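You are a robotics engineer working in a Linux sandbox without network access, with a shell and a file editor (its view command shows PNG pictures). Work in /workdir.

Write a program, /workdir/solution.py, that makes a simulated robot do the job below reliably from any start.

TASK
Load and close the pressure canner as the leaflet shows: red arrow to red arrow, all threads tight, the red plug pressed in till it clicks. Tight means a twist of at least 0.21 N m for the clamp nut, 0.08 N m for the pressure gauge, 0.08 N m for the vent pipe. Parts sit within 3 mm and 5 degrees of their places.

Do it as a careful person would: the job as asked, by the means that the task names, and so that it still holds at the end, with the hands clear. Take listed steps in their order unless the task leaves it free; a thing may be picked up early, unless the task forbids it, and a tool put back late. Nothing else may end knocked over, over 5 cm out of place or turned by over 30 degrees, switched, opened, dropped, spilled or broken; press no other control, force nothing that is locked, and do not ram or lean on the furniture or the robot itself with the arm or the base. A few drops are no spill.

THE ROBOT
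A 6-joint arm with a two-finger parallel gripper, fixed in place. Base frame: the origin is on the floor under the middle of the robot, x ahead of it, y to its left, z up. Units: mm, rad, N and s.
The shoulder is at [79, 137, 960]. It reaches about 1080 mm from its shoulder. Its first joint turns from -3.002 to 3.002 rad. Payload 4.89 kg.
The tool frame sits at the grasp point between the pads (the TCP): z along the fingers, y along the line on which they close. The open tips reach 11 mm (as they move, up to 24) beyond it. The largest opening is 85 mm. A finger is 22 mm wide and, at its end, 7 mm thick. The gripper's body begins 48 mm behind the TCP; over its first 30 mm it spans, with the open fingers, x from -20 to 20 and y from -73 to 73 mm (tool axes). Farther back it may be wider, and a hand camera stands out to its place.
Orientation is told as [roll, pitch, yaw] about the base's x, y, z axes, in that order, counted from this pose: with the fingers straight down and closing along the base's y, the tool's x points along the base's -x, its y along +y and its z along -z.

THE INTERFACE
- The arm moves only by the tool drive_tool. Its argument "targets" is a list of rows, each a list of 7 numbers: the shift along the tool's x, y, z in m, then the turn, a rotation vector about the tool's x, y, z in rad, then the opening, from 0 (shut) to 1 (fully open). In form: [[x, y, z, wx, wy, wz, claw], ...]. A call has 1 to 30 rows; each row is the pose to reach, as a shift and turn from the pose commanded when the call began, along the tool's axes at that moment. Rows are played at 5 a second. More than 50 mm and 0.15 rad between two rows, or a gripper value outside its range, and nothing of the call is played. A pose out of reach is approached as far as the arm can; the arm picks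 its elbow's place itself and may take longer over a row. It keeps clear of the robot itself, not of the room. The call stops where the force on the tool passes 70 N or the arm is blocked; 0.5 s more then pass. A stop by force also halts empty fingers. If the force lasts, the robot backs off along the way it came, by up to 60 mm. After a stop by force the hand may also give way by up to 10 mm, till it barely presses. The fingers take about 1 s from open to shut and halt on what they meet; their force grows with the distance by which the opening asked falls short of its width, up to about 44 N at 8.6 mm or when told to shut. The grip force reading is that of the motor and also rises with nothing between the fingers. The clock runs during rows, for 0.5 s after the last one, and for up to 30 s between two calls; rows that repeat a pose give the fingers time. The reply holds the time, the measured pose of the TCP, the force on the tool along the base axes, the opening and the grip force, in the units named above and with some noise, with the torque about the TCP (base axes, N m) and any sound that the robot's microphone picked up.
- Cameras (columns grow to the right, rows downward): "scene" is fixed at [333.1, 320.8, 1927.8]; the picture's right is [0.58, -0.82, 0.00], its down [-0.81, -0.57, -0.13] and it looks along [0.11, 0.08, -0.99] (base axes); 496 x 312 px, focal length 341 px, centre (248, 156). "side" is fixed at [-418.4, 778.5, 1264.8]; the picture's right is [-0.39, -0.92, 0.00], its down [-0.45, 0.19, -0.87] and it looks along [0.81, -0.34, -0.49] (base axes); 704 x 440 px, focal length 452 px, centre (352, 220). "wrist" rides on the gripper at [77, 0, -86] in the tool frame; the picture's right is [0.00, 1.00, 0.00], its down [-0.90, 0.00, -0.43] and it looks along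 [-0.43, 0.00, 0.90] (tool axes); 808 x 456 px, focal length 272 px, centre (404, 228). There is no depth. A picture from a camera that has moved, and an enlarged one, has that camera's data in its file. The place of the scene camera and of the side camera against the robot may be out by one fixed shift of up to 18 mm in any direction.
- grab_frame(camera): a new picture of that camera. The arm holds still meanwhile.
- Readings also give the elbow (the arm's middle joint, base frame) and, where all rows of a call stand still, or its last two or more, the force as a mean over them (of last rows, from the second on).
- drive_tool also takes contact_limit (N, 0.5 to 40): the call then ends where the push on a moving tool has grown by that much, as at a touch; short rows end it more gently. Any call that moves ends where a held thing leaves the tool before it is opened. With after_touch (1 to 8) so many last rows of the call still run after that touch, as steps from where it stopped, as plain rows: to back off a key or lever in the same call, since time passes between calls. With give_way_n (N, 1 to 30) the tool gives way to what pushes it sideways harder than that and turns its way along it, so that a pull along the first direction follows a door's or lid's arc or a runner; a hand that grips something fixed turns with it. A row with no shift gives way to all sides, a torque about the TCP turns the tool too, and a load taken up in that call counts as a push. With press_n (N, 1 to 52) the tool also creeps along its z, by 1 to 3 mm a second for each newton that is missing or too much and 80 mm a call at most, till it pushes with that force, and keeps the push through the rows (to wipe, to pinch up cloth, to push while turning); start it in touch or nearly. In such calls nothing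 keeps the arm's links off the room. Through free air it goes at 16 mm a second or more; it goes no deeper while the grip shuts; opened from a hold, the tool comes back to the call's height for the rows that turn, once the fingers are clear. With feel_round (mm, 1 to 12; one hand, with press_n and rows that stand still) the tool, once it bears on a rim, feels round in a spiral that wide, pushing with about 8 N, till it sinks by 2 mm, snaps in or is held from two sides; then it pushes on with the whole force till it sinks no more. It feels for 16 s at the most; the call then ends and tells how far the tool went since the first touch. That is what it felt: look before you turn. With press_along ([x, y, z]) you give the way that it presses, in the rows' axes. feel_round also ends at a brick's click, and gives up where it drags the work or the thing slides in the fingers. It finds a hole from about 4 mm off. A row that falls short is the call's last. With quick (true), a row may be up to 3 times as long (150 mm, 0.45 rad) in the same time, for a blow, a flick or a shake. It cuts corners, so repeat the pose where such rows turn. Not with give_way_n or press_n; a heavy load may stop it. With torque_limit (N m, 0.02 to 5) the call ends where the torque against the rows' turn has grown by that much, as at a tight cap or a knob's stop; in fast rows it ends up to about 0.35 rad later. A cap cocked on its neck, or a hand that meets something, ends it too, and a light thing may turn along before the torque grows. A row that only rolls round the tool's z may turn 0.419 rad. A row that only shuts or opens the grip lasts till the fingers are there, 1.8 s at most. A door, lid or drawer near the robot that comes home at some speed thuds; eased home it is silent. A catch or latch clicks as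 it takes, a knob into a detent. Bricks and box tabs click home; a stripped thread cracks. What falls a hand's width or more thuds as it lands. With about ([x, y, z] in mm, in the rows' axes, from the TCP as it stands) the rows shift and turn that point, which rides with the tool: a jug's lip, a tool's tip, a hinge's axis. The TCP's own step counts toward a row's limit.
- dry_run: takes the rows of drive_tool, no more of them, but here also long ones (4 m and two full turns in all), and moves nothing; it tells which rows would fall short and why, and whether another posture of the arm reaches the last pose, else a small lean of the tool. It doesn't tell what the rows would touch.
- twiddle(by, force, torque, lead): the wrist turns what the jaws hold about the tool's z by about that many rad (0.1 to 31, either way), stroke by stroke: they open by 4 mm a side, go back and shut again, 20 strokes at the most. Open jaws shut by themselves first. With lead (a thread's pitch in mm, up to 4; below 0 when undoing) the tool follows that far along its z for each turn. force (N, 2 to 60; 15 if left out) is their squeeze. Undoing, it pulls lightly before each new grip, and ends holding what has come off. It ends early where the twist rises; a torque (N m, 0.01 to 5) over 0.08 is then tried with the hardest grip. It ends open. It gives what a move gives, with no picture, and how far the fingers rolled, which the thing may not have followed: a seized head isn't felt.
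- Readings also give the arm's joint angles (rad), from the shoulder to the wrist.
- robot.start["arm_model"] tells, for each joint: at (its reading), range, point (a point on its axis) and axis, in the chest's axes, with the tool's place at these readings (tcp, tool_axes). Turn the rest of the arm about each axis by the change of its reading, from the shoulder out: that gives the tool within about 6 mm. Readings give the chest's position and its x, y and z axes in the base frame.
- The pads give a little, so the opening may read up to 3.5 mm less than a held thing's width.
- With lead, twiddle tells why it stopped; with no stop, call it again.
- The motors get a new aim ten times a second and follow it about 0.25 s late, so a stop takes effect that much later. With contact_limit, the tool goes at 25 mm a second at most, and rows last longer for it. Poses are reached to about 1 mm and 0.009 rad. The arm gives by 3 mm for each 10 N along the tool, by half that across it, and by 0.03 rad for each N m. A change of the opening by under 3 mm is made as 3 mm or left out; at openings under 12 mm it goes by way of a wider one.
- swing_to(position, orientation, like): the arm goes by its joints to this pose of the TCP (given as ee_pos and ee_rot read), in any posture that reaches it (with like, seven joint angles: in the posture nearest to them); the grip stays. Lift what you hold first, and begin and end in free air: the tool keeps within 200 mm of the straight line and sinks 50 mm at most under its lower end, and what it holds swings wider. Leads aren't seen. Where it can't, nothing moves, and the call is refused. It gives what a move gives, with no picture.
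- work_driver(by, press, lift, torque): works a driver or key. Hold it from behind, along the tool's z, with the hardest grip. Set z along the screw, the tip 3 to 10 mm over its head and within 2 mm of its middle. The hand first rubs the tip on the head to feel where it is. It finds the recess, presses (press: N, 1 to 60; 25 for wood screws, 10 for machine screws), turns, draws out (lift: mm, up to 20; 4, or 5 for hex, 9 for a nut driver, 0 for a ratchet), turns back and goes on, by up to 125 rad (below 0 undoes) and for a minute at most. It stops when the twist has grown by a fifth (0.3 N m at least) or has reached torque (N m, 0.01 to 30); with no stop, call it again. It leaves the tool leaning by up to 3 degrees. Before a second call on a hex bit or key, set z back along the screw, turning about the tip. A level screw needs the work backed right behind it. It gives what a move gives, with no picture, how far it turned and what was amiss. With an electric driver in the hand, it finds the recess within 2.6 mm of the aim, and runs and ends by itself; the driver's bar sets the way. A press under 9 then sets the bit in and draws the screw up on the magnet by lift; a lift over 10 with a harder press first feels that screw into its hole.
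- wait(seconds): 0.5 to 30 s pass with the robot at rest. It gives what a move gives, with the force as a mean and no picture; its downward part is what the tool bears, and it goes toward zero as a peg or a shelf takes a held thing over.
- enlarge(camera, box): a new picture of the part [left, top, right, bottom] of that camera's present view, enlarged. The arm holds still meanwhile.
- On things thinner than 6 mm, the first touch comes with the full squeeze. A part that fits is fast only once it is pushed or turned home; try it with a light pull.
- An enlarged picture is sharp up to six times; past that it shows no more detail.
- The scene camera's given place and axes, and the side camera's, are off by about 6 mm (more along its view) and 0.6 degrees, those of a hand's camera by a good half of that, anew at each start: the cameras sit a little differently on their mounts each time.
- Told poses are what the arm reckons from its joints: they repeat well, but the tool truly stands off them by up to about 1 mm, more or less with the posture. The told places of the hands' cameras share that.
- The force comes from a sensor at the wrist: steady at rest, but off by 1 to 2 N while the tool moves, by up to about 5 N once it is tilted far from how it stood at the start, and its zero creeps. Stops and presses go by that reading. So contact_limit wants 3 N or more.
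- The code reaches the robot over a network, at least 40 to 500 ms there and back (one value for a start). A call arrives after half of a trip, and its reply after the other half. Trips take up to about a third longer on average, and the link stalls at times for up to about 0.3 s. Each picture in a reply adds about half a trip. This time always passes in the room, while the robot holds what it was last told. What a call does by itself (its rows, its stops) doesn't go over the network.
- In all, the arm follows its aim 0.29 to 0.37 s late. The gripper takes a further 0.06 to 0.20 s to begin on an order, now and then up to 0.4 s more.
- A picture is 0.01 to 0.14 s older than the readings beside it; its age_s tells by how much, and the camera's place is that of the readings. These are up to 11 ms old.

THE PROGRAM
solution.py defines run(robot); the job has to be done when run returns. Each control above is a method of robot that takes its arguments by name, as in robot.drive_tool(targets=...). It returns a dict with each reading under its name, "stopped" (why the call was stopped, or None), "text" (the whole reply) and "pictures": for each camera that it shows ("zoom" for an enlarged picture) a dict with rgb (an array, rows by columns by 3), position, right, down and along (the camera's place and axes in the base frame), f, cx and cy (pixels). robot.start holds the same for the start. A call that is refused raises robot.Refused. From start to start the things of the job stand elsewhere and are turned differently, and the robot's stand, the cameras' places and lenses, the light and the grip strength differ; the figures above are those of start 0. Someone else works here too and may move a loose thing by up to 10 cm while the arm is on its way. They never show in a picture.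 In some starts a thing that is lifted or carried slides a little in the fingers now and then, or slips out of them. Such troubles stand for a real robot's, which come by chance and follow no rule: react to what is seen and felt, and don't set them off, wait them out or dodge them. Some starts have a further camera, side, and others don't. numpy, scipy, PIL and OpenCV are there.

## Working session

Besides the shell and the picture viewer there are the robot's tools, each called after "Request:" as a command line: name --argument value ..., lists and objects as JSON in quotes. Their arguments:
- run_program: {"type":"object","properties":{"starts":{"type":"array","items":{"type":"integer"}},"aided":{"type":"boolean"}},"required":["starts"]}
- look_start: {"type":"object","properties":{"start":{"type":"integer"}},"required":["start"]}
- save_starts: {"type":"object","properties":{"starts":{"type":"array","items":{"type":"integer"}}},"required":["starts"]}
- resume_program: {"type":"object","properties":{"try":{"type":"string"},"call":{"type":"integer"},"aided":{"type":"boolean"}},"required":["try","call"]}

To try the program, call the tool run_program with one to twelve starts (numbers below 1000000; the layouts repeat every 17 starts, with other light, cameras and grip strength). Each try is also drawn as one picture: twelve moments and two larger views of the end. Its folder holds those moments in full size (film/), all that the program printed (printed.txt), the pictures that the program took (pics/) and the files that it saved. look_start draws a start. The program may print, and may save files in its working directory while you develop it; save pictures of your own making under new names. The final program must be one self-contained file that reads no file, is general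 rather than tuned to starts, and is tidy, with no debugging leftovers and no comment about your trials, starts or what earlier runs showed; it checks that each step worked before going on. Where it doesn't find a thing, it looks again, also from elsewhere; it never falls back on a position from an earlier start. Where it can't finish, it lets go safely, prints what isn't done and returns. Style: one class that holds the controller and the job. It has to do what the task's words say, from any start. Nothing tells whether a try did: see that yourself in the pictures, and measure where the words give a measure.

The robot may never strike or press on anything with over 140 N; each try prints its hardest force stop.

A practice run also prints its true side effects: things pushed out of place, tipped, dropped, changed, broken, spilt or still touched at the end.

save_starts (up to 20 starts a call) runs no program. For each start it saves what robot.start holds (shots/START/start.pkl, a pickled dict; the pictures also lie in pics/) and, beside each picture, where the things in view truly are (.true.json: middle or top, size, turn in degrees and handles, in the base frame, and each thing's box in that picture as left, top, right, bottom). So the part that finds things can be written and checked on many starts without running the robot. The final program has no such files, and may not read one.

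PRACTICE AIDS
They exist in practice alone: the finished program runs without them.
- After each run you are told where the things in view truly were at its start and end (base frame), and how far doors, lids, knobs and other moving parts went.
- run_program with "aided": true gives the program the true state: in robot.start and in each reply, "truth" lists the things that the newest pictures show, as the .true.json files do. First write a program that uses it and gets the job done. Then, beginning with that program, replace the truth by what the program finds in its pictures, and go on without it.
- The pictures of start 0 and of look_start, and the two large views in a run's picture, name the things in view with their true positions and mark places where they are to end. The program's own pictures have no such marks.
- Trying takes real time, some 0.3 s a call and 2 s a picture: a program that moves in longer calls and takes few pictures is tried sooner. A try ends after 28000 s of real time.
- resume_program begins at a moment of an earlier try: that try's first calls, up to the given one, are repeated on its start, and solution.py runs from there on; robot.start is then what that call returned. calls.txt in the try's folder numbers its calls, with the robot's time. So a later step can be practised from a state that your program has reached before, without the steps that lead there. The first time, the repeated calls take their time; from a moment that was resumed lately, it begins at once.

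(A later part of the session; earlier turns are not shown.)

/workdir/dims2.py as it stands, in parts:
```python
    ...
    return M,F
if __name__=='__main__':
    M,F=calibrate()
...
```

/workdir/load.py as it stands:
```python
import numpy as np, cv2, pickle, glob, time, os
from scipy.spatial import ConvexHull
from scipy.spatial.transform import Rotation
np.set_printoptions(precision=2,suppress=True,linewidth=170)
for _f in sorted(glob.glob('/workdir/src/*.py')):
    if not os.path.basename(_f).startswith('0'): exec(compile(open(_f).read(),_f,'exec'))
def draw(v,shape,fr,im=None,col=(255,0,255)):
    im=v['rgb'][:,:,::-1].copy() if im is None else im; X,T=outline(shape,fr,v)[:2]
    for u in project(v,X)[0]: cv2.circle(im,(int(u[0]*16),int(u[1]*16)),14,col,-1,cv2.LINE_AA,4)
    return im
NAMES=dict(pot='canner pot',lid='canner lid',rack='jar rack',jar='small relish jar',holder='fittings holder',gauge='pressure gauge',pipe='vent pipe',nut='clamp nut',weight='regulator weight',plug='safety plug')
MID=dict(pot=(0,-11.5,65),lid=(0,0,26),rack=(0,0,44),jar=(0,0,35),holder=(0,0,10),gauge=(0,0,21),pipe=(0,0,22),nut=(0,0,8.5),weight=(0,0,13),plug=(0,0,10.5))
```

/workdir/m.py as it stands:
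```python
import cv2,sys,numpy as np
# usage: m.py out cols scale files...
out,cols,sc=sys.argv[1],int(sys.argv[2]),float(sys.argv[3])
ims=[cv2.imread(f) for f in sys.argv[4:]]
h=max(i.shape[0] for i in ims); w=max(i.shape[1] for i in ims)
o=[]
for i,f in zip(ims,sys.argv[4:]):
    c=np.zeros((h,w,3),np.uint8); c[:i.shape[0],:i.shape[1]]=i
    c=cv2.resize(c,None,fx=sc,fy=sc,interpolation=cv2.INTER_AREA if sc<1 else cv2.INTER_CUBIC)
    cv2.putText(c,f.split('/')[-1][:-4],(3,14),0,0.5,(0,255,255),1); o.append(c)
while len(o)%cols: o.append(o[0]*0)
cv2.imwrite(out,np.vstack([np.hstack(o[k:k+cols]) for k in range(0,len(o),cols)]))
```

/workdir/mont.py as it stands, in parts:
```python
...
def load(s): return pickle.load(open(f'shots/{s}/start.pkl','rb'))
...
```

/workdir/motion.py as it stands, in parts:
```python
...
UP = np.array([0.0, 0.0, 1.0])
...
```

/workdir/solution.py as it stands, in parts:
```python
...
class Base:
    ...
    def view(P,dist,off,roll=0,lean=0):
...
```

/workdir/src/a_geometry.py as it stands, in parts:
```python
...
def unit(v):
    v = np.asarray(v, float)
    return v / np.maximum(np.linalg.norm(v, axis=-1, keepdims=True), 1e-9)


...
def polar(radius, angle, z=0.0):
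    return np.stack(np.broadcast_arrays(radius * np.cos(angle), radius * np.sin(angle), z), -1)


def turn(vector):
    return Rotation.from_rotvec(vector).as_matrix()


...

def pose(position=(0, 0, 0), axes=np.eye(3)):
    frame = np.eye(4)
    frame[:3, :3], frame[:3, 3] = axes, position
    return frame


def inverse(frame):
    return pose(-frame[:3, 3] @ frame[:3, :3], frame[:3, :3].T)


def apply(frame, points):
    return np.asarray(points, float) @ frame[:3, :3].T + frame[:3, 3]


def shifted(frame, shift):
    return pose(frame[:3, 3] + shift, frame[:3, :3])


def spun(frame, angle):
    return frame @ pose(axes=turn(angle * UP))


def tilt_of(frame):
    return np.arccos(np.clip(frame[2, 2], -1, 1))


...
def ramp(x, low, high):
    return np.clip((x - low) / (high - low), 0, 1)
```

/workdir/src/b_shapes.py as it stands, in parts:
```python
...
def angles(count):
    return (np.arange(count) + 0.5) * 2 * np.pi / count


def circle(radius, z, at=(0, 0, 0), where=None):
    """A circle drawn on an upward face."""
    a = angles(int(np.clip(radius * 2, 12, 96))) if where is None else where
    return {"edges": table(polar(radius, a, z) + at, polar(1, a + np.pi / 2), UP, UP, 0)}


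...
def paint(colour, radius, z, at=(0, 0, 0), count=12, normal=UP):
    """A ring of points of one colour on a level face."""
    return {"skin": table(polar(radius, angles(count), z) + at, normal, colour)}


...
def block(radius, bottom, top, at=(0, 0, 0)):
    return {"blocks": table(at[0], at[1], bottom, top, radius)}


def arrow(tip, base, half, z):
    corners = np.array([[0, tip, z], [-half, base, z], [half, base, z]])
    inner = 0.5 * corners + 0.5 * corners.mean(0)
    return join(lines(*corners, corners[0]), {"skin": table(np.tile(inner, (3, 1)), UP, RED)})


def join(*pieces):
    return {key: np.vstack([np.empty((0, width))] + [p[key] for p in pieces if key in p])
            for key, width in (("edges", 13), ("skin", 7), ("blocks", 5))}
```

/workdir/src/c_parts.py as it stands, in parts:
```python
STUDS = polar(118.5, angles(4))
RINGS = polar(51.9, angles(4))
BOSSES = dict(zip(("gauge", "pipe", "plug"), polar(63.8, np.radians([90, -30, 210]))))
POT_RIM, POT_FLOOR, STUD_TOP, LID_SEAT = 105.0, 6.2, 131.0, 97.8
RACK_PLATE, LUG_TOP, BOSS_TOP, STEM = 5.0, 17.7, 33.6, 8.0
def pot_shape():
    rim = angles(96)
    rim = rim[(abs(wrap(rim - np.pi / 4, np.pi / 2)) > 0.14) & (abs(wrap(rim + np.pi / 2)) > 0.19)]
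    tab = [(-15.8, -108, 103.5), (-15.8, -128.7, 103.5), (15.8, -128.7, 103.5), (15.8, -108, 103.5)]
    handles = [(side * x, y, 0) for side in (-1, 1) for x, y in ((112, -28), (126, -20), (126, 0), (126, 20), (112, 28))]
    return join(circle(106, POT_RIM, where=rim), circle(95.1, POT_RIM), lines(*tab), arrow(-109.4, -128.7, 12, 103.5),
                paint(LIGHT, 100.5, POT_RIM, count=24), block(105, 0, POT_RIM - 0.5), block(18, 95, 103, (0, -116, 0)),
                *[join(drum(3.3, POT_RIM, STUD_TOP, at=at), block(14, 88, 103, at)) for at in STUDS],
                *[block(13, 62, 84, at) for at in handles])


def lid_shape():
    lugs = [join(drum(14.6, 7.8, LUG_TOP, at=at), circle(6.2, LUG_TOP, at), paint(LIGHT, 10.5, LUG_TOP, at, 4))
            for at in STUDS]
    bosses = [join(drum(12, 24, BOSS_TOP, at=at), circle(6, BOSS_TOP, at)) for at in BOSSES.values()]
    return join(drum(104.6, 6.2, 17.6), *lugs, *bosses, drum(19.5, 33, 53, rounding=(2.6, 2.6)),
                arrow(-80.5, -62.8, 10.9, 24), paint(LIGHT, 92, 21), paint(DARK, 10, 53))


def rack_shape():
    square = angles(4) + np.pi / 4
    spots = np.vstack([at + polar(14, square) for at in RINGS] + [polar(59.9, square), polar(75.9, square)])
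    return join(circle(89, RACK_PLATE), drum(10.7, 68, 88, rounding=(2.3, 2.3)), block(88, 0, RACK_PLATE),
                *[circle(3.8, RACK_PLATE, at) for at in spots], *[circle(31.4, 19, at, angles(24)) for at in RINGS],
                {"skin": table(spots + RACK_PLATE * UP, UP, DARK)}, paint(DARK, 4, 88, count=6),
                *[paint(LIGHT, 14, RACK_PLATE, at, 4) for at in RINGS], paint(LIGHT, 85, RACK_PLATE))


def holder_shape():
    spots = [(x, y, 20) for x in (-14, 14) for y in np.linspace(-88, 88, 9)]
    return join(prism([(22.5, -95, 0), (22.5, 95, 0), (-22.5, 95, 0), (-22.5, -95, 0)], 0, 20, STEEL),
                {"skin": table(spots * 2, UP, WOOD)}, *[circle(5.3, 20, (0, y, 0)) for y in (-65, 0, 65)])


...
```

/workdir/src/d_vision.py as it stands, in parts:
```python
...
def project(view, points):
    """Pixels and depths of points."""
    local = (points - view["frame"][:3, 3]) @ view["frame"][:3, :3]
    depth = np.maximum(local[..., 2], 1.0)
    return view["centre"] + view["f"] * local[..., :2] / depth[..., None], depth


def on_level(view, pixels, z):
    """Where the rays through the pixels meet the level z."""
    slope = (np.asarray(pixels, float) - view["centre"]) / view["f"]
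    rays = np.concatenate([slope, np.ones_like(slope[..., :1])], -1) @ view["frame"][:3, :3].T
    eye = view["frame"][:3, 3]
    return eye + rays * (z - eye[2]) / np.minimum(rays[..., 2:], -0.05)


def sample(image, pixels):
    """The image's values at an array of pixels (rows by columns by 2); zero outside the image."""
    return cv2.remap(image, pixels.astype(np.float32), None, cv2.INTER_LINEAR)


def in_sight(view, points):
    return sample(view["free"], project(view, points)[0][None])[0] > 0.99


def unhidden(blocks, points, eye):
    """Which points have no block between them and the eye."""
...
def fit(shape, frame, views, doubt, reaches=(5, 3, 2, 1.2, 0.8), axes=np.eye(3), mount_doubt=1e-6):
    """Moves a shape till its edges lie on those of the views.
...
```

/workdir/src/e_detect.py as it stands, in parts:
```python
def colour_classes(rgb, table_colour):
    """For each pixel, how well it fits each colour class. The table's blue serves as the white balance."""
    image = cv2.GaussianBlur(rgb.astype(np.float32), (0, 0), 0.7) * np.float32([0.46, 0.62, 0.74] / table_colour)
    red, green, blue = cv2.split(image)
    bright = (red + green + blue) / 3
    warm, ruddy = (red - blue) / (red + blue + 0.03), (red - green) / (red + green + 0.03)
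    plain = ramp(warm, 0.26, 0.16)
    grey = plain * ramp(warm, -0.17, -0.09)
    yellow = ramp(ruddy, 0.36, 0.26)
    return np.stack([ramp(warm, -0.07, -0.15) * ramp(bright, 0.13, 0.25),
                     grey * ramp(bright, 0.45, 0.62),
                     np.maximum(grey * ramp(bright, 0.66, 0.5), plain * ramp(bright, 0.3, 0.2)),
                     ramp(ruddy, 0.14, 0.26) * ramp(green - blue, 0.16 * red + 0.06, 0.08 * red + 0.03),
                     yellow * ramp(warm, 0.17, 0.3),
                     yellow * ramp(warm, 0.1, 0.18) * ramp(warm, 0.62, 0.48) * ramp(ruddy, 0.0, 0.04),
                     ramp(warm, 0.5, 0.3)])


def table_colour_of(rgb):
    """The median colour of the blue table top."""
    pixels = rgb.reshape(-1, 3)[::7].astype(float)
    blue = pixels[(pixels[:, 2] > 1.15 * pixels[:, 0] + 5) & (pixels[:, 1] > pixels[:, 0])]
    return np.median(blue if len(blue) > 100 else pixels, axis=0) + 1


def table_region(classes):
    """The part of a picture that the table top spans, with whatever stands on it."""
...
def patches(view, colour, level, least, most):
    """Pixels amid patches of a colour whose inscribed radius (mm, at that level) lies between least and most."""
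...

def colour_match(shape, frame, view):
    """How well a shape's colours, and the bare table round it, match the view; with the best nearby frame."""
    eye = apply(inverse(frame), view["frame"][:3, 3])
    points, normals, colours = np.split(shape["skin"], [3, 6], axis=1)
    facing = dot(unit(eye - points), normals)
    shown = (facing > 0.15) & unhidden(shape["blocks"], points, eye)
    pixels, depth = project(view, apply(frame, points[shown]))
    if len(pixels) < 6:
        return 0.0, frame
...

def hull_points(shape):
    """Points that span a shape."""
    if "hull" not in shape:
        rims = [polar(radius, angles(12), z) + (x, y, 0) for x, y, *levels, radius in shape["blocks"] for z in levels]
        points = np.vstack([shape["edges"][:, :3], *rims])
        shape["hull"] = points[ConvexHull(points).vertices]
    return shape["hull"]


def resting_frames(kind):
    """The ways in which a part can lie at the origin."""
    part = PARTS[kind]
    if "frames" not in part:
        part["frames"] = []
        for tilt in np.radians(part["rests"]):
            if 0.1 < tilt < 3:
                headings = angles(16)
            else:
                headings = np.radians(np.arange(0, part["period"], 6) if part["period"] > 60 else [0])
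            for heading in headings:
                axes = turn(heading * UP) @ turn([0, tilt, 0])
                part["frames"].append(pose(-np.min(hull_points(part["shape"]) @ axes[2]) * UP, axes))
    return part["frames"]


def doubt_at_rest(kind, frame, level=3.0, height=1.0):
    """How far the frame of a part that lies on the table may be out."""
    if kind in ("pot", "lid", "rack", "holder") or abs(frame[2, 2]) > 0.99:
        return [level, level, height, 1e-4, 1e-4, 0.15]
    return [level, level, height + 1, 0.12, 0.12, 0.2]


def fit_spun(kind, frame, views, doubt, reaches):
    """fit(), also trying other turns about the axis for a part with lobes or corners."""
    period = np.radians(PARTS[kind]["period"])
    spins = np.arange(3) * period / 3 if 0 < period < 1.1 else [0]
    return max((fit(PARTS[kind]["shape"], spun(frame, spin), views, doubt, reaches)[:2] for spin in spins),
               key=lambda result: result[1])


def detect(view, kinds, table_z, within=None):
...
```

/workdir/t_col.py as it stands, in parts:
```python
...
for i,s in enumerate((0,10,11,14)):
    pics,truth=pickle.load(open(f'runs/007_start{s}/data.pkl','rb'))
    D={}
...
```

View /workdir/v/a.png

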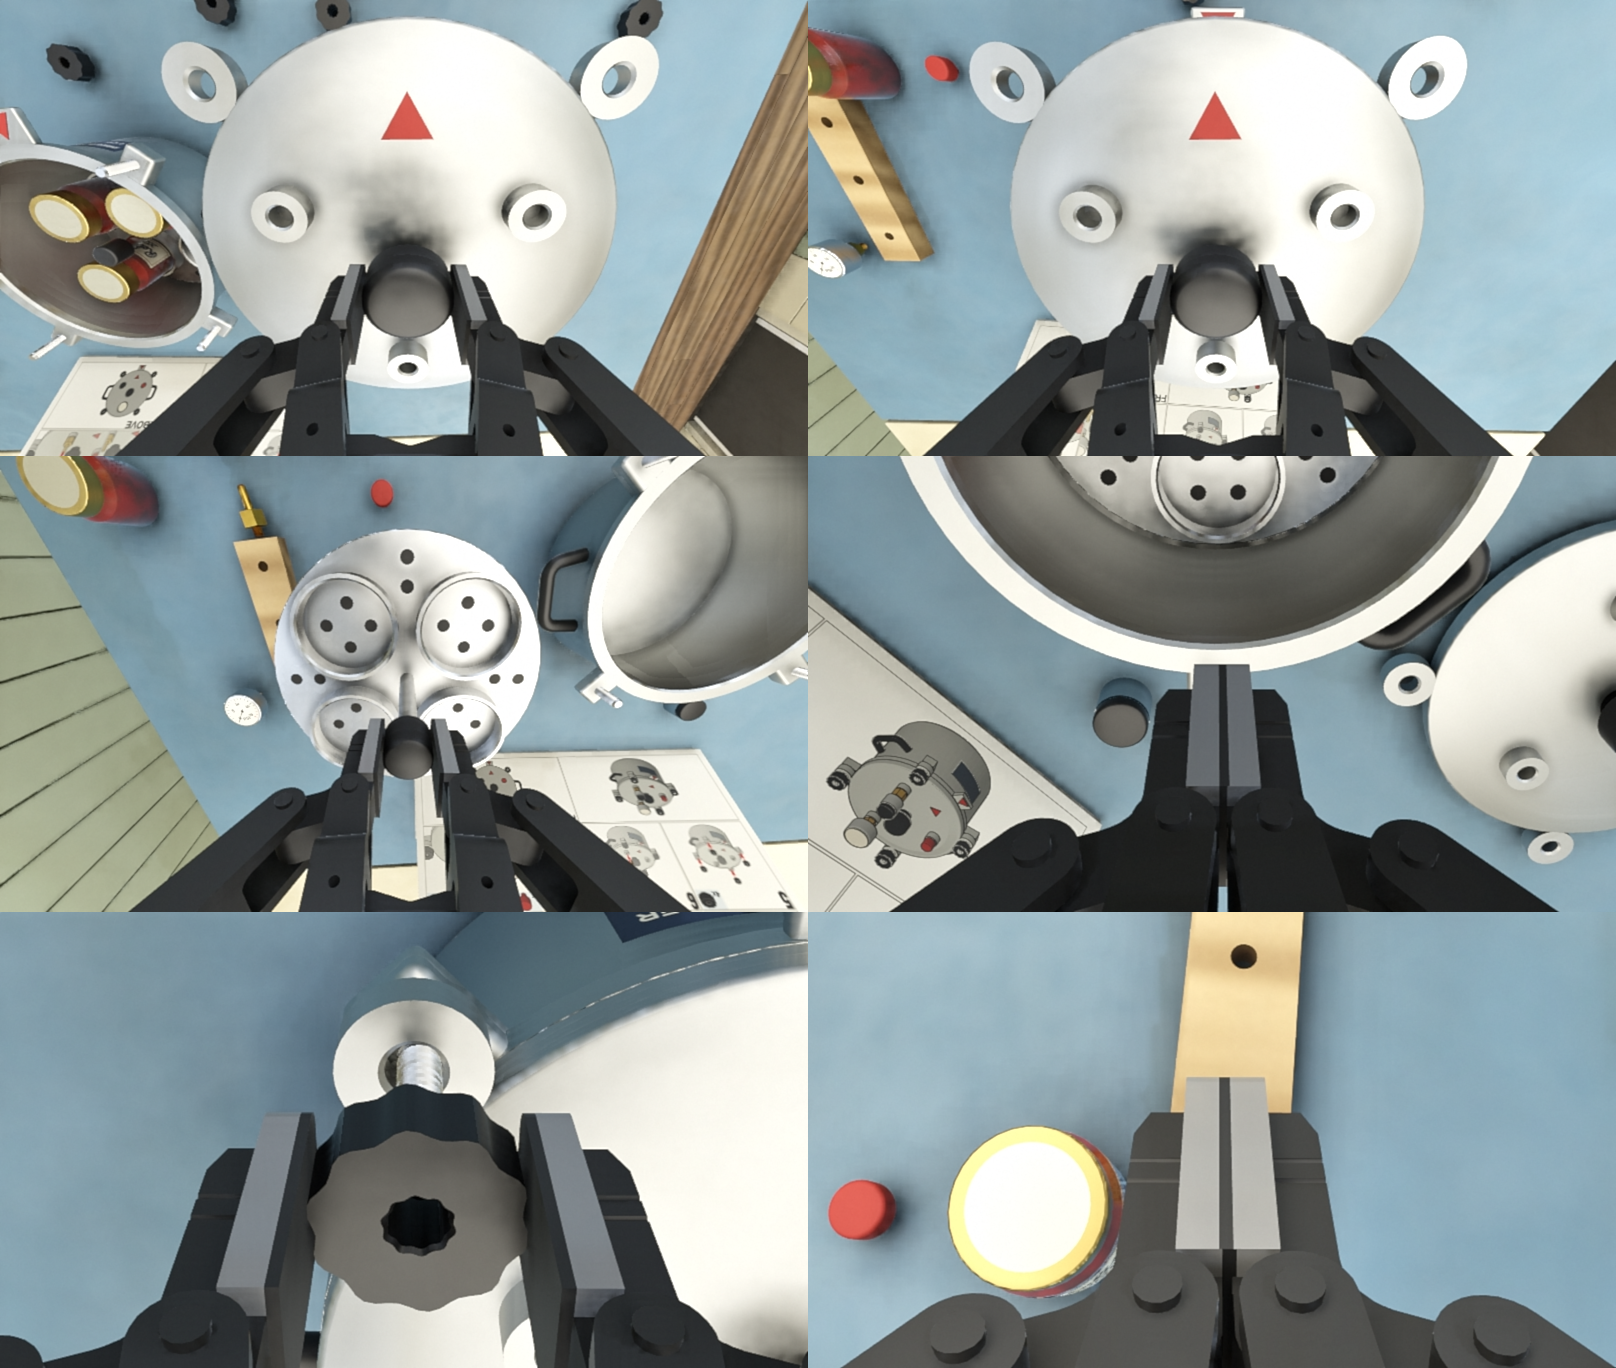

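View /workdir/v/b.png

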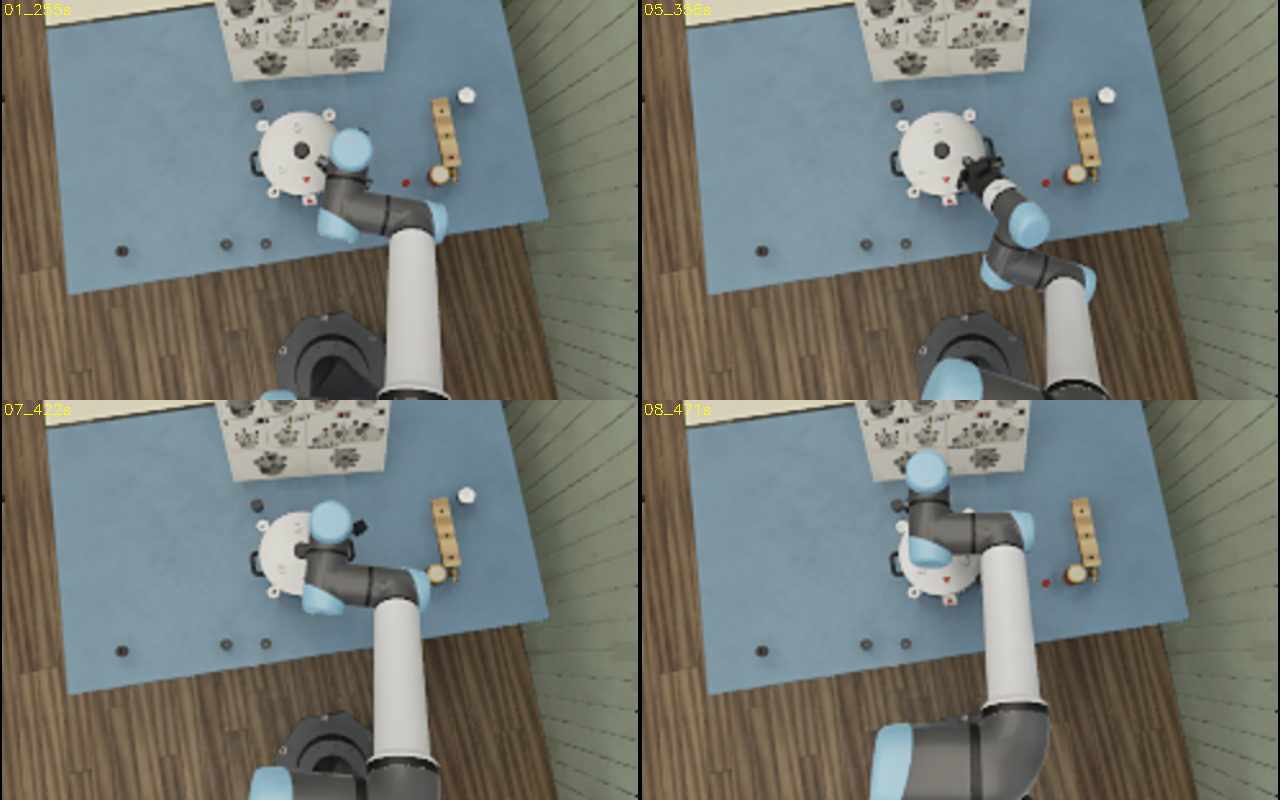

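```bash
cd /workdir && cat > src/0_head.py <<'EOF'
"""Loads and closes a pressure canner with one arm, guided by the wrist camera and the force sensor.

Every part has a small model of its edges and colours. The models are fitted to pictures to find the parts, to see
how they sit in the fingers and to check them in their places. Lengths are in mm, angles in rad. A frame is a 4 x 4
pose. A step that goes wrong raises RuntimeError and is tried again from a fresh look.
"""
import cv2
import numpy as np
from scipy.spatial import ConvexHull
from scipy.spatial.transform import Rotation

EOF
python - <<'EOF'
import re
s=open('/workdir/src/c_parts.py').read()
s=s.replace("""paint(LIGHT, 100.5, POT_RIM, count=24), block(105, 0, POT_RIM - 0.5), block(18, 95, 103, (0, -116, 0)),
""","""paint(LIGHT, 100.5, POT_RIM, count=24), block(105, 0, POT_FLOOR), block(18, 95, 103, (0, -116, 0)),
                *[block(5.5, 0, POT_RIM - 0.5, at) for at in polar(100.5, angles(80))],
""")
s=s.replace("""arrow(-80.5, -62.8, 10.9, 24), paint(LIGHT, 92, 21), paint(DARK, 10, 53))""","""arrow(-80.5, -62.8, 10.9, 24), paint(LIGHT, 92, 21), paint(DARK, 10, 53), block(75, 17, 23))""")
s=s.replace("""    spots = [(x, y, 20) for x in (-14, 14) for y in np.linspace(-88, 88, 9)]
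""","""    spots = [(x, y, 20) for x in (-14, 14) for y in np.linspace(-88, 88, 9)]
    blocks = [block(11.5, 0, 20, (x, y)) for x in (-11.5, 11.5) for y in np.linspace(-85, 85, 19)]
""").replace("""[circle(5.3, 20, (0, y, 0)) for y in (-65, 0, 65)])""","""[circle(5.3, 20, (0, y, 0)) for y in (-65, 0, 65)], *blocks)""")
s=s.replace("block(88, 0, RACK_PLATE),","block(88, 0, RACK_PLATE),")
s+='''
# base:  the part that carries it; places: where its origin belongs in the base's frame; turns: its turns there, or None
# hover: the height over its place at which it is clear of the base; rest: the height to which it goes by itself
# twist: for a threaded part, the torque (N m) to which it is tightened, with a margin over what counts as tight
SEATS = {
    "rack": dict(base="pot", places=[POT_FLOOR * UP], turns=np.arange(4) * np.pi / 2, hover=140, rest=0),
    "jar": dict(base="rack", places=RINGS + RACK_PLATE * UP, hover=135, rest=0),
    "lid": dict(base="pot", places=[LID_SEAT * UP], turns=[0], hover=45, rest=0),
    "nut": dict(base="pot", places=STUDS[[0, 2, 1, 3]] + (LID_SEAT + LUG_TOP) * UP, hover=27, rest=7.5, twist=0.33),
    "pipe": dict(base="lid", places=[BOSSES["pipe"] + (BOSS_TOP - STEM) * UP], hover=20, rest=4, twist=0.14),
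    "gauge": dict(base="lid", places=[BOSSES["gauge"] + (BOSS_TOP - STEM) * UP], hover=20, rest=4, twist=0.14),
    "plug": dict(base="lid", places=[BOSSES["plug"] + (BOSS_TOP - STEM) * UP], hover=20, rest=4),
    "weight": dict(base="pipe", places=[21.8 * UP], hover=34, rest=0),
}
PITCH = 1.25


# ---------------------------------------------------------------- the hand

FULL_OPENING = 85.0
CAMERA = pose((77, 0, -86), np.array([[0, 1, 0], [-0.9022, 0, -0.4314], [-0.4314, 0, 0.9022]]).T)
HAND_BALLS = np.array([[77, 0, -92, 22], [45, 0, -105, 22], [0, 0, -105, 42], [0, 0, -150, 45], [0, 0, -200, 45]])


def tip_reach(opening):
    """How far the fingertips stand beyond the TCP; the fingers swing on links."""
    return 11 + np.sqrt(57.5 ** 2 - (opening / 2 - 5.5) ** 2) - 44


def finger_pieces(opening):
    """The convex pieces of both fingers, each as a cloud of points in the tool frame."""
    face = np.array([opening / 2, tip_reach(opening)])
    profiles = [(11, face + [(0, 0), (7.2, 0), (0, -38), (7.2, -38)]),
                (8, face + [(7, -3), (16, -3), (7, -42), (15, -42)]),
                (19.5, [face + (1, -42), face + (13, -42), (7, -80), (21, -80)]),
                (14, [face + (13, -42), face + (32, -48), (21, -80), (69, -85)]),
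                (24, [(0, -67), (36, -67), (0, -85), (38, -85)])]
    x, across, back = (g.reshape(-1, 1) for g in np.meshgrid(np.linspace(-1, 1, 5), [0, 0.5, 1], np.linspace(0, 1, 5)))
    weights = np.hstack([(1 - across) * (1 - back), across * (1 - back), (1 - across) * back, across * back])
    return [np.hstack([x * half, weights @ np.array(corners)]) * (1, side, 1)
            for half, corners in profiles for side in (-1, 1)]
'''
open('/workdir/src/c_parts.py','w').write(s)

s=open('/workdir/src/e_detect.py').read()
a=s.index('    image = cv2.GaussianBlur'); b=s.index('def table_colour_of')
s=s[:a]+'''    image = cv2.GaussianBlur(rgb.astype(np.float32), (0, 0), 0.7) * np.float32([0.6, 0.72, 0.795] / table_colour)
    red, green, blue = cv2.split(image)
    bright = (red + green + blue) / 3
    warm, ruddy = (red - blue) / (red + blue + 0.03), (red - green) / (red + green + 0.03)
    plain = ramp(warm, 0.14, 0.07)
    grey = plain * ramp(warm, -0.11, -0.06)
    return np.stack([ramp(warm, -0.05, -0.1) * ramp(bright, 0.2, 0.35),
                     grey * ramp(bright, 0.48, 0.64),
                     np.maximum(grey * ramp(bright, 0.7, 0.55), plain * ramp(bright, 0.35, 0.25)),
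                     ramp(ruddy, 0.08, 0.18) * ramp(ruddy - 0.55 * warm, -0.04, 0.02),
                     ramp(warm, 0.07, 0.15) * ramp(ruddy - 0.55 * warm, 0.02, -0.04),
                     ramp(warm, 0.08, 0.14) * ramp(warm, 0.34, 0.27) * ramp(ruddy, 0.14, 0.1) * ramp(bright, 0.4, 0.6),
                     ramp(warm, 0.3, 0.15)])


'''+s[b:]
s=s.replace("pixels[:, 2] > 1.15 * pixels[:, 0] + 5","pixels[:, 2] > 1.1 * pixels[:, 0] + 8")
open('/workdir/src/e_detect.py','w').write(s)
EOF
python t_det.py && python m.py v/a.png 1 0.9 v/cls{10,11}.png
```

```text
0 [147.5 175.5 186.5] 32.7
   pot [0.66] [(0.03, 1, 0, 'pot', 133), (0.02, 1, 0, 'jar', 91), (0.02, 0, 0, 'jar', 71)]
   lid [0.67] []
   rack [0.77] [(0.06, 4, 0, 'rack', 32)]
   jar [0.72, 0.6, 0.68, 0.7] [(0.08, 1, 84, 'jar', 21)]
   holder [0.68] [(0.31, 5, 0, 'holder', 26), (0.31, 5, 0, 'holder', 24), (0.31, 4, 0, 'holder', 20)]
   gauge [0.74] [(0.6, 5, 57, 'gauge', 17), (0.53, 5, 54, 'jar', 36), (0.49, 1, 0, 'jar', 19)]
   pipe [] [(0.51, 0, 90, 'pipe', 13), (0.5, 5, 92, 'pipe', 14), (0.5, 1, 86, 'pipe', 14)]
   nut [0.97, 0.93, 0.89, 0.94] [(0.67, 4, 0, 'weight', 6), (0.62, 2, 80, 'nut', 6), (0.58, 2, 179, 'nut', 2)]
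   weight [0.92] [(0.76, 1, 0, 'nut', 4), (0.74, 3, 0, 'nut', 4), (0.73, 2, 0, 'nut', 6)]
   plug [1.0] [(0.85, 1, 52, 'plug', 3), (0.8, 0, 56, 'plug', 4), (0.52, 0, 90, 'plug', 1)]
10 [127.  164.  181.5] 35.7
   pot [0.54] [(0.11, 4, 0, 'leaflet', 98), (0.11, 4, 0, 'leaflet', 92), (0.06, 1, 0, 'jar', 68)]
   lid [0.83] [(0.09, 4, 0, 'leaflet', 160)]
   rack [0.82] [(0.11, 4, 0, 'rack', 27), (0.09, 0, 0, 'rack', 32), (0.08, 0, 0, 'rack', 30)]
   jar [0.63, 0.59, 0.69, 0.39] [(0.11, 4, 92, 'jar', 20), (0.08, 5, 0, 'gauge', 14), (0.06, 1, 88, 'plug', 54)]
   holder [0.46] [(0.26, 4, 0, 'holder', 22), (0.22, 4, 0, 'holder', 13), (0.19, 5, 0, 'holder', 26)]
   gauge [] [(0.52, 5, 0, 'gauge', 14), (0.5, 4, 0, 'gauge', 16), (0.48, 1, 51, 'jar', 48)]
   pipe [0.6] [(0.55, 4, 68, 'pipe', 11), (0.38, 5, 57, 'pipe', 9), (0.33, 4, 94, 'pipe', 10)]
   nut [0.98, 0.96, 0.9, 0.91] [(0.78, 4, 0, 'weight', 5), (0.61, 5, 0, 'weight', 11), (0.59, 2, 179, 'nut', 2)]
   weight [1.0] [(0.8, 3, 0, 'nut', 7), (0.73, 2, 0, 'nut', 8), (0.73, 1, 0, 'nut', 5)]
   plug [0.83] [(0.72, 5, 53, 'plug', 4), (0.69, 1, 54, 'plug', 8), (0.54, 4, 53, 'plug', 4)]
11 [127.  149.  158.5] 32.0
   pot [0.64] [(0.11, 4, 0, 'leaflet', 73), (0.08, 1, 0, 'jar', 51), (0.07, 4, 0, 'leaflet', 70)]
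   lid [0.73] [(0.37, 2, 0, 'lid', 8), (0.14, 4, 0, 'lid', 13), (0.06, 4, 0, 'leaflet', 161)]
   rack [0.8] []
   jar [0.66, 0.56, 0.49, 0.73] [(0.4, 1, 0, 'jar', 9), (0.07, 1, 89, 'jar', 82), (0.05, 2, 92, 'jar', 22)]
   holder [0.66] [(0.44, 4, 0, 'holder', 13), (0.33, 5, 0, 'holder', 18), (0.31, 5, 0, 'holder', 25)]
   gauge [0.45] [(0.63, 5, 42, 'jar', 36), (0.41, 0, 47, 'jar', 41), (0.38, 1, 53, 'jar', 33)]
   pipe [0.73] [(0.54, 0, 63, 'pipe', 18), (0.51, 4, 65, 'pipe', 6), (0.47, 5, 64, 'pipe', 14)]
   nut [0.92, 0.9, 0.89, 0.87] [(0.71, 2, 0, 'weight', 7), (0.61, 1, 0, 'weight', 6), (0.59, 1, 179, 'nut', 5)]
   weight [0.9] [(0.82, 2, 0, 'nut', 4), (0.81, 2, 0, 'nut', 4), (0.77, 2, 0, 'nut', 5)]
   plug [0.99] [(0.81, 1, 51, 'plug', 4), (0.8, 0, 53, 'plug', 4), (0.49, 1, 180, 'plug', 6)]
14 [112.5 133.  139. ] 37.0
   pot [0.63] [(0.13, 4, 0, 'leaflet', 72), (0.08, 4, 0, 'leaflet', 95), (0.05, 0, 0, 'jar', 56)]
   lid [0.77] [(0.06, 4, 0, 'leaflet', 140), (0.04, 4, 0, 'leaflet', 174)]
   rack [0.73] [(0.07, 4, 0, 'rack', 29), (0.06, 0, 0, 'rack', 34), (0.04, 1, 0, 'lid', 31)]
   jar [0.64, 0.71, 0.57, 0.44] [(0.08, 1, 87, 'jar', 84)]
   holder [0.62] [(0.43, 1, 0, 'holder', 9), (0.33, 4, 0, 'holder', 12), (0.32, 4, 0, 'holder', 23)]
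   gauge [0.56] [(0.58, 5, 58, 'gauge', 17), (0.51, 0, 44, 'jar', 38), (0.48, 1, 55, 'jar', 47)]
   pipe [0.58] [(0.51, 5, 0, 'pipe', 9), (0.49, 1, 89, 'pipe', 5), (0.42, 5, 91, 'pipe', 5)]
   nut [0.95, 0.92, 0.92, 0.79] [(0.75, 2, 0, 'weight', 7), (0.71, 1, 0, 'weight', 5), (0.66, 2, 78, 'nut', 7)]
   weight [0.96] [(0.75, 2, 0, 'nut', 6), (0.75, 2, 0, 'nut', 6), (0.68, 2, 0, 'nut', 8)]
   plug [0.99] [(0.85, 1, 53, 'plug', 4), (0.85, 0, 54, 'plug', 4), (0.62, 1, 86, 'plug', 5)]
```

View /workdir/v/a.png

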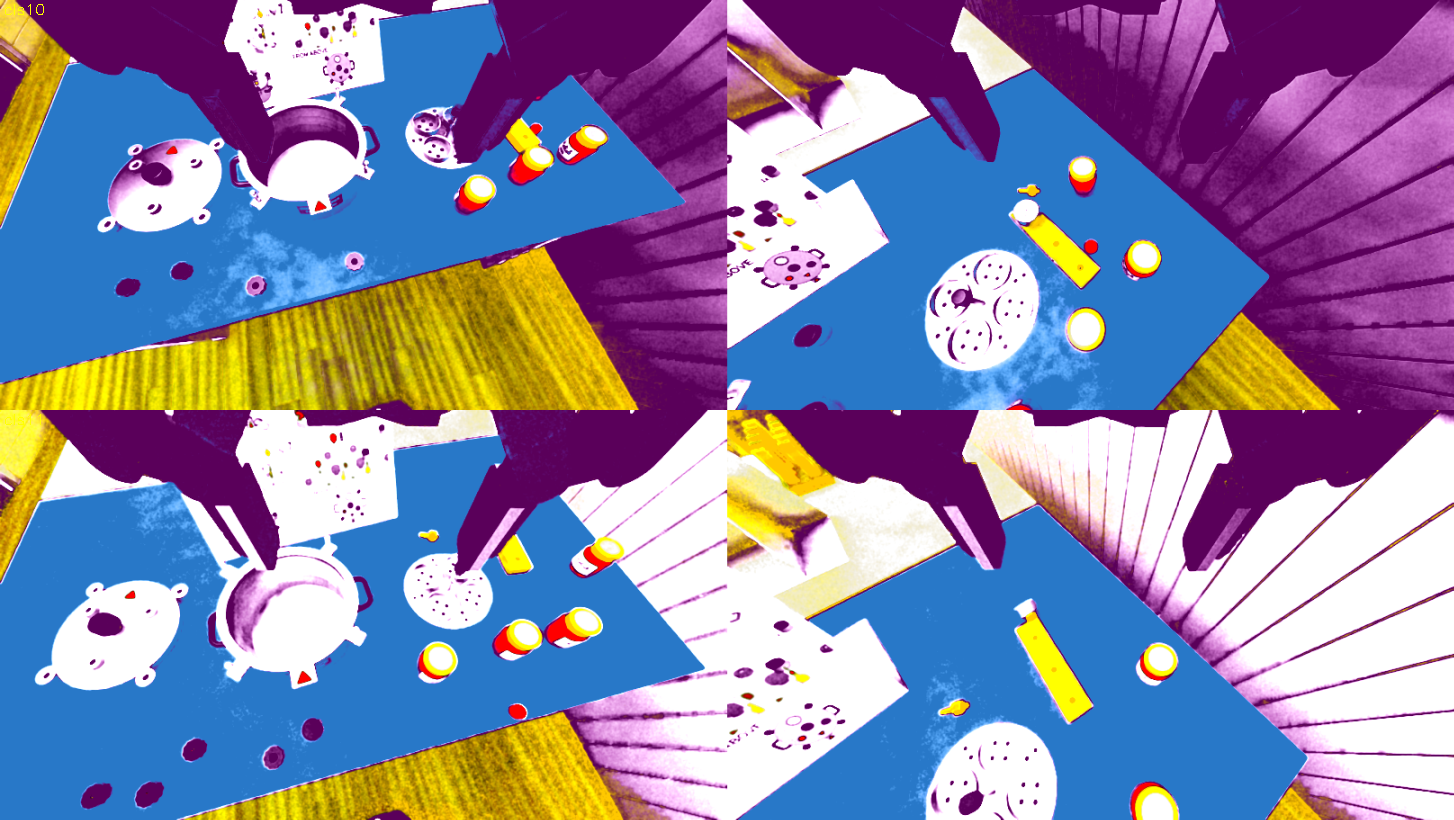

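```bash
cd /workdir && python - <<'EOF'
s=open('/workdir/src/e_detect.py').read()
s=s[:s.index('def colour_match')]+'''def hull_points(shape):
    """Points that span a shape."""
    if "hull" not in shape:
        rims = [polar(radius, angles(12), z) + (x, y, 0) for x, y, *levels, radius in shape["blocks"] for z in levels]
        points = np.vstack([shape["edges"][:, :3], *rims])
        shape["hull"] = points[ConvexHull(points).vertices]
    return shape["hull"]


def span(kind, frame):
    return apply(frame, hull_points(PARTS[kind]["shape"]))


def middle_of(kind, frame):
    return apply(frame, hull_points(PARTS[kind]["shape"])[:, 2].max() / 2 * UP)


def colour_match(kind, frame, view, slack):
    """How well a part's colours, and the bare table round it, match the view; with the best frame within slack."""
    shape = PARTS[kind]["shape"]
    eye = apply(inverse(frame), view["frame"][:3, 3])
    points, normals, colours = np.split(shape["skin"], [3, 6], axis=1)
    facing = dot(unit(eye - points), normals)
    shown = (facing > 0.15) & unhidden(shape["blocks"][:12], points, eye)
    points = apply(frame, points[shown])
    if len(points) < 6:
        return 0.0, frame
    pixels, depth = project(view, points)
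    grain = depth.mean() / view["f"]
    rim, ways = project(view, span(kind, frame))[0], polar(1, angles(16))[:, :2]
    around = rim[np.argmax(rim @ ways.T, axis=0)] + ways * (3.5 / grain + 1)
    steps = np.arange(-slack, slack + 1, 2)
    shifts = np.stack(np.meshgrid(steps, steps), -1).reshape(-1, 2) / grain

    def look_up(places):
        places = np.rint(shifts[:, None] + places).astype(int)
        height, width = view["free"].shape
        row, column = np.clip(places[..., 1], 0, height - 1), np.clip(places[..., 0], 0, width - 1)
        return row, column, view["free"][row, column] * (row == places[..., 1]) * (column == places[..., 0])

    row, column, free = look_up(pixels)
    colours = colours[shown, 0].astype(int)
    weight = facing[shown] * np.where(colours == STEEL, 0.2, 1.0)
    inside = (view["classes"][colours, row, column] * free + 0.4 * (1 - free)) @ weight / weight.sum()
    row, column, free = look_up(around)
    outside = np.mean(view["classes"][TABLE, row, column] * free + 0.6 * (1 - free), axis=1)
    score = inside ** 2 * (0.3 + 0.7 * outside) - 1e-3 * np.linalg.norm(shifts, axis=1) * grain
    best = np.argmax(score)
    ends = on_level(view, [pixels.mean(0), pixels.mean(0) + shifts[best]], points[:, 2].mean())
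    return score[best], shifted(frame, ends[1] - ends[0])


def resting_frames(kind, tilt):
    """The ways in which a part can lie at the origin with that tilt (degrees)."""
    part = PARTS[kind]
    if tilt not in part:
        headings = angles(16) if tilt % 180 else np.radians(np.arange(0, part["period"] * (part["period"] > 60) + 1, 6))
        frames = [pose(axes=turn(heading * UP) @ turn([0, np.radians(tilt), 0])) for heading in headings]
        part[tilt] = [shifted(frame, -span(kind, frame)[:, 2].min() * UP) for frame in frames]
    return part[tilt]


def guesses(kind, view, level, near=None):
    """Frames in which a part that rests on that level would explain a patch of its colour: (score, frame)."""
    part = PARTS[kind]
    for colour, key, least, most in part["keys"]:
        for pixel in patches(view, colour, level + key[2], least, most):
            if near is not None and np.linalg.norm((on_level(view, pixel, level + key[2]) - near)[:2]) > 130:
                continue
            for tilt in part["rests"]:
                matches = []
                for frame in resting_frames(kind, tilt):
                    anchor = apply(frame, key)
                    frame = shifted(frame, on_level(view, pixel, level + anchor[2]) - anchor)
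                    matches.append(colour_match(kind, frame, view, 6))
                matches.sort(key=lambda match: -match[0])
                yield from (match for match in matches[:4 if tilt % 180 else 1] if match[0] > 0.22)


def fit_part(kind, frame, views, level=4.0, height=1.0, reaches=(6, 4, 2.5, 1.5, 1)):
    """fit() for a part at rest: an upright one stays upright; one with lobes or corners is tried in other turns."""
    period, lean = np.radians(PARTS[kind]["period"]), 1e-4 if abs(frame[2, 2]) > 0.995 else 0.12
    spins = np.arange(3) * period / 3 if 0 < period < 1.1 else [0]
    return max((fit(PARTS[kind]["shape"], spun(frame, spin), views, [level, level, height, lean, lean, 0.2], reaches)[:2]
                for spin in spins), key=lambda result: result[1])


def rate(kind, frame, views):
    """Fits a guess to the nearest views that show it. Gives its score and the fitted frame."""
    middle = middle_of(kind, frame)
    views = [view for view in views if in_sight(view, middle[None])[0]]
    views = sorted(views, key=lambda view: np.linalg.norm(view["frame"][:3, 3] - middle) / view["f"])[:3]
    if not views:
        return 0.0, frame
    frame, support = fit_part(kind, frame, views, height=6.0 if kind in BOSSES else 1.5)
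    colours = sorted(colour_match(kind, frame, view, 0)[0] for view in views)
    usual = abs(np.degrees(tilt_of(frame)) - PARTS[kind]["rests"][0]) < 12
    return np.mean(colours[-2:]) * support * (1 if usual else 0.85), frame


def overlap(one, other):
    """Whether two things would fill the same room."""
    for a, b in ((one, other), (other, one)):
        middle = apply(inverse(a["frame"]), middle_of(b["kind"], b["frame"]))
        x, y, _, top, radius = PARTS[a["kind"]]["shape"]["blocks"].T
        lodged = a["kind"] == "holder" and b["kind"] in BOSSES
        if not lodged and np.any((np.hypot(middle[0] - x, middle[1] - y) < radius + 6) & (middle[2] > -12)
                                 & (middle[2] < top.max() + 12)):
            return True
    return False


def detect(views, kinds, level, near=None):
    """The things of these kinds that the views show on that level, the clearest first."""
    found = []
    for kind in kinds:
        tried = []
        ranked = sorted((guess for view in views for guess in guesses(kind, view, level, near)), key=lambda g: -g[0])
        for _, frame in ranked:
            fresh = all(gap(frame, old) > 6 or frame[:3, 2] @ old[:3, 2] < 0.9 for old in tried)
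            if fresh and sum(gap(frame, old) < 45 for old in tried) < 10 and len(tried) < 40:
                tried.append(frame)
                score, frame = rate(kind, frame, views)
                found.append({"kind": kind, "frame": frame, "score": score})
    kept = []
    for thing in sorted(found, key=lambda thing: -thing["score"]):
        if thing["score"] > 0.2 and not any(overlap(thing, other) for other in kept):
            kept.append(thing)
    return kept
'''
open('/workdir/src/e_detect.py','w').write(s)
s=open('/workdir/src/d_vision.py').read()
s=s.replace('''def sample(image''','''def free_pixels(view, clouds):
    """The mask of a view's pixels that none of these convex clouds of points hides."""
    hidden = np.zeros(view["rgb"].shape[:2], np.uint8)
    for cloud in clouds:
        cv2.fillConvexPoly(hidden, cv2.convexHull(np.int32(np.clip(project(view, cloud)[0], -3e4, 3e4))), 1)
    return np.float32(cv2.dilate(hidden, np.ones((5, 5))) == 0)


def sample(image''')
open('/workdir/src/d_vision.py','w').write(s)
EOF
cat > t_det.py <<'EOF'
from load import *
import sys
M,_=pickle.load(open('cal.pkl','rb'))
def mk(p,mount,tc):
    fr=pose(p['position'],np.column_stack([p['right'],p['down'],p['along']])); u,_,vt=np.linalg.svd(fr[:3,:3]); fr[:3,:3]=u@vt
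    v=dict(rgb=p['rgb'],frame=fr@mount,f=p['f'],centre=np.array([p['cx'],p['cy']])-0.5,blurred={})
    v['free']=free_pixels(v,[apply(p['tool'],c) for c in finger_pieces(p['width'])])
    v['classes']=colour_classes(p['rgb'],tc); v['region']=table_region(v['classes']); return v
def report(things,truth):
    out=[]
    for th in things:
        kind,fr=th['kind'],th['frame']; c=apply(fr,MID[kind]); ts=[t for t in truth if t['name']==NAMES[kind]] or truth; t=min(ts,key=lambda t:np.linalg.norm(c-t['centre'])); e=np.linalg.norm(c-t['centre']); dt=np.degrees(tilt_of(fr))-t['tilt']
        out.append('%s %.2f'%(kind,th['score'])+(' [%.0f,%.0f]'%(e,dt) if e>3 or abs(dt)>8 else ''))
    return ', '.join(out)
if __name__=='__main__':
  ims=[]
  for s in (0,10,11,14):
    pics,truth=pickle.load(open(f'runs/007_start{s}/data.pkl','rb')); tc=np.median([table_colour_of(pics[f's{k}']['rgb']) for k in range(6)],0)
    t0=time.time(); V=[mk(pics[f's{k}'],M[s],tc) for k in range(6)]
    th=detect(V,PARTS,734.5); print(s,round(time.time()-t0),report(th,truth))
    ims.append((V[1]['rgb'][:,:,::-1]*(0.5+0.5*V[1]['free'][...,None])+(1-V[1]['free'][...,None])*[0,60,0]).astype(np.uint8)[228:])
    for n in ('nut','weight','lid','rack','plug','jar','pipe','pipe2','gauge','gauge2'):
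        if n in pics: t0=time.time(); print('    ',n,':',report(detect([mk(pics[n],M[s],tc)],[n.strip('2')]+dict(nut=['weight'],weight=['nut']).get(n,[]),734.5),truth),round(time.time()-t0,1),end=';')
    print()
  cv2.imwrite('v/a.png',np.vstack([np.hstack(ims[:2]),np.hstack(ims[2:])]))
EOF
python t_det.py
```

```text
0 39 nut 0.90, plug 0.87, weight 0.84, nut 0.79, nut 0.77, nut 0.76, rack 0.73, lid 0.73, jar 0.67, gauge 0.62, holder 0.61, jar 0.57, jar 0.55, jar 0.54, pipe 0.53, pot 0.52
     nut : nut 0.89 0.4;     weight : weight 0.87 0.4;     lid : lid 0.82 0.2;     rack : rack 0.87 0.4;     plug : plug 1.00 0.2;     jar : jar 0.79 0.1;     pipe : pipe 0.60 0.3;     pipe2 : pipe 0.71 0.3;     gauge : gauge 0.66 0.3;     gauge2 : gauge 0.74 0.3;
10 47 nut 0.92, nut 0.85, nut 0.84, rack 0.80, lid 0.80, nut 0.67, weight 0.65, jar 0.60, jar 0.59, jar 0.52, pot 0.51, plug 0.50 [3,53], pipe 0.48 [3,2], jar 0.39, holder 0.35, pipe 0.23 [65,8]
     nut : nut 0.92 0.3;     weight : weight 0.89 0.6;     lid : lid 0.79 0.2;     rack : rack 0.87 0.1;     plug : plug 0.79 0.2;     jar : jar 0.83 0.1;     pipe : pipe 0.82 0.4;     pipe2 : pipe 0.87 0.6;     gauge : gauge 0.30 [16,0] 0.8;     gauge2 : gauge 0.34 [19,0] 1.1;
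11 41 nut 0.57 [6,0], nut 0.56 [4,0], plug 0.52 [3,0], nut 0.51 [3,0], weight 0.49, lid 0.47 [3,0], nut 0.43, holder 0.40, jar 0.37 [5,0], pipe 0.36, pot 0.36, jar 0.34 [5,0], jar 0.34 [5,0], rack 0.30 [4,0], jar 0.28 [6,0], gauge 0.24 [6,6]
     nut : nut 0.89 0.4;     weight : weight 0.89 0.4;     lid : lid 0.74 0.1;     rack : rack 0.80 0.2;     plug : plug 1.00 0.2;     jar : jar 0.66 0.1;     pipe : pipe 0.89 0.3;     pipe2 : pipe 0.89 0.3;     gauge : gauge 0.50 0.4;     gauge2 : gauge 0.52 0.8;
14 42 weight 0.91, plug 0.91, nut 0.78, nut 0.75 [3,0], nut 0.75, rack 0.75 [3,0], nut 0.73, lid 0.64 [3,0], holder 0.60 [4,0], gauge 0.56 [4,0], jar 0.54, jar 0.52 [3,0], pot 0.51, jar 0.45 [3,0], jar 0.37, pipe 0.32 [6,-4]
     nut : nut 0.94 0.3;     weight : weight 0.85 0.4;     lid : lid 0.88 0.1;     rack : rack 0.86 0.4;     plug : plug 1.00 0.2;     jar : jar 0.78 0.1;     pipe : pipe 0.22 [6,22] 0.3;     pipe2 : pipe 0.56 [4,-0] 0.3;     gauge : gauge 0.60 0.5;     gauge2 : gauge 0.44 [5,0] 0.3;
```

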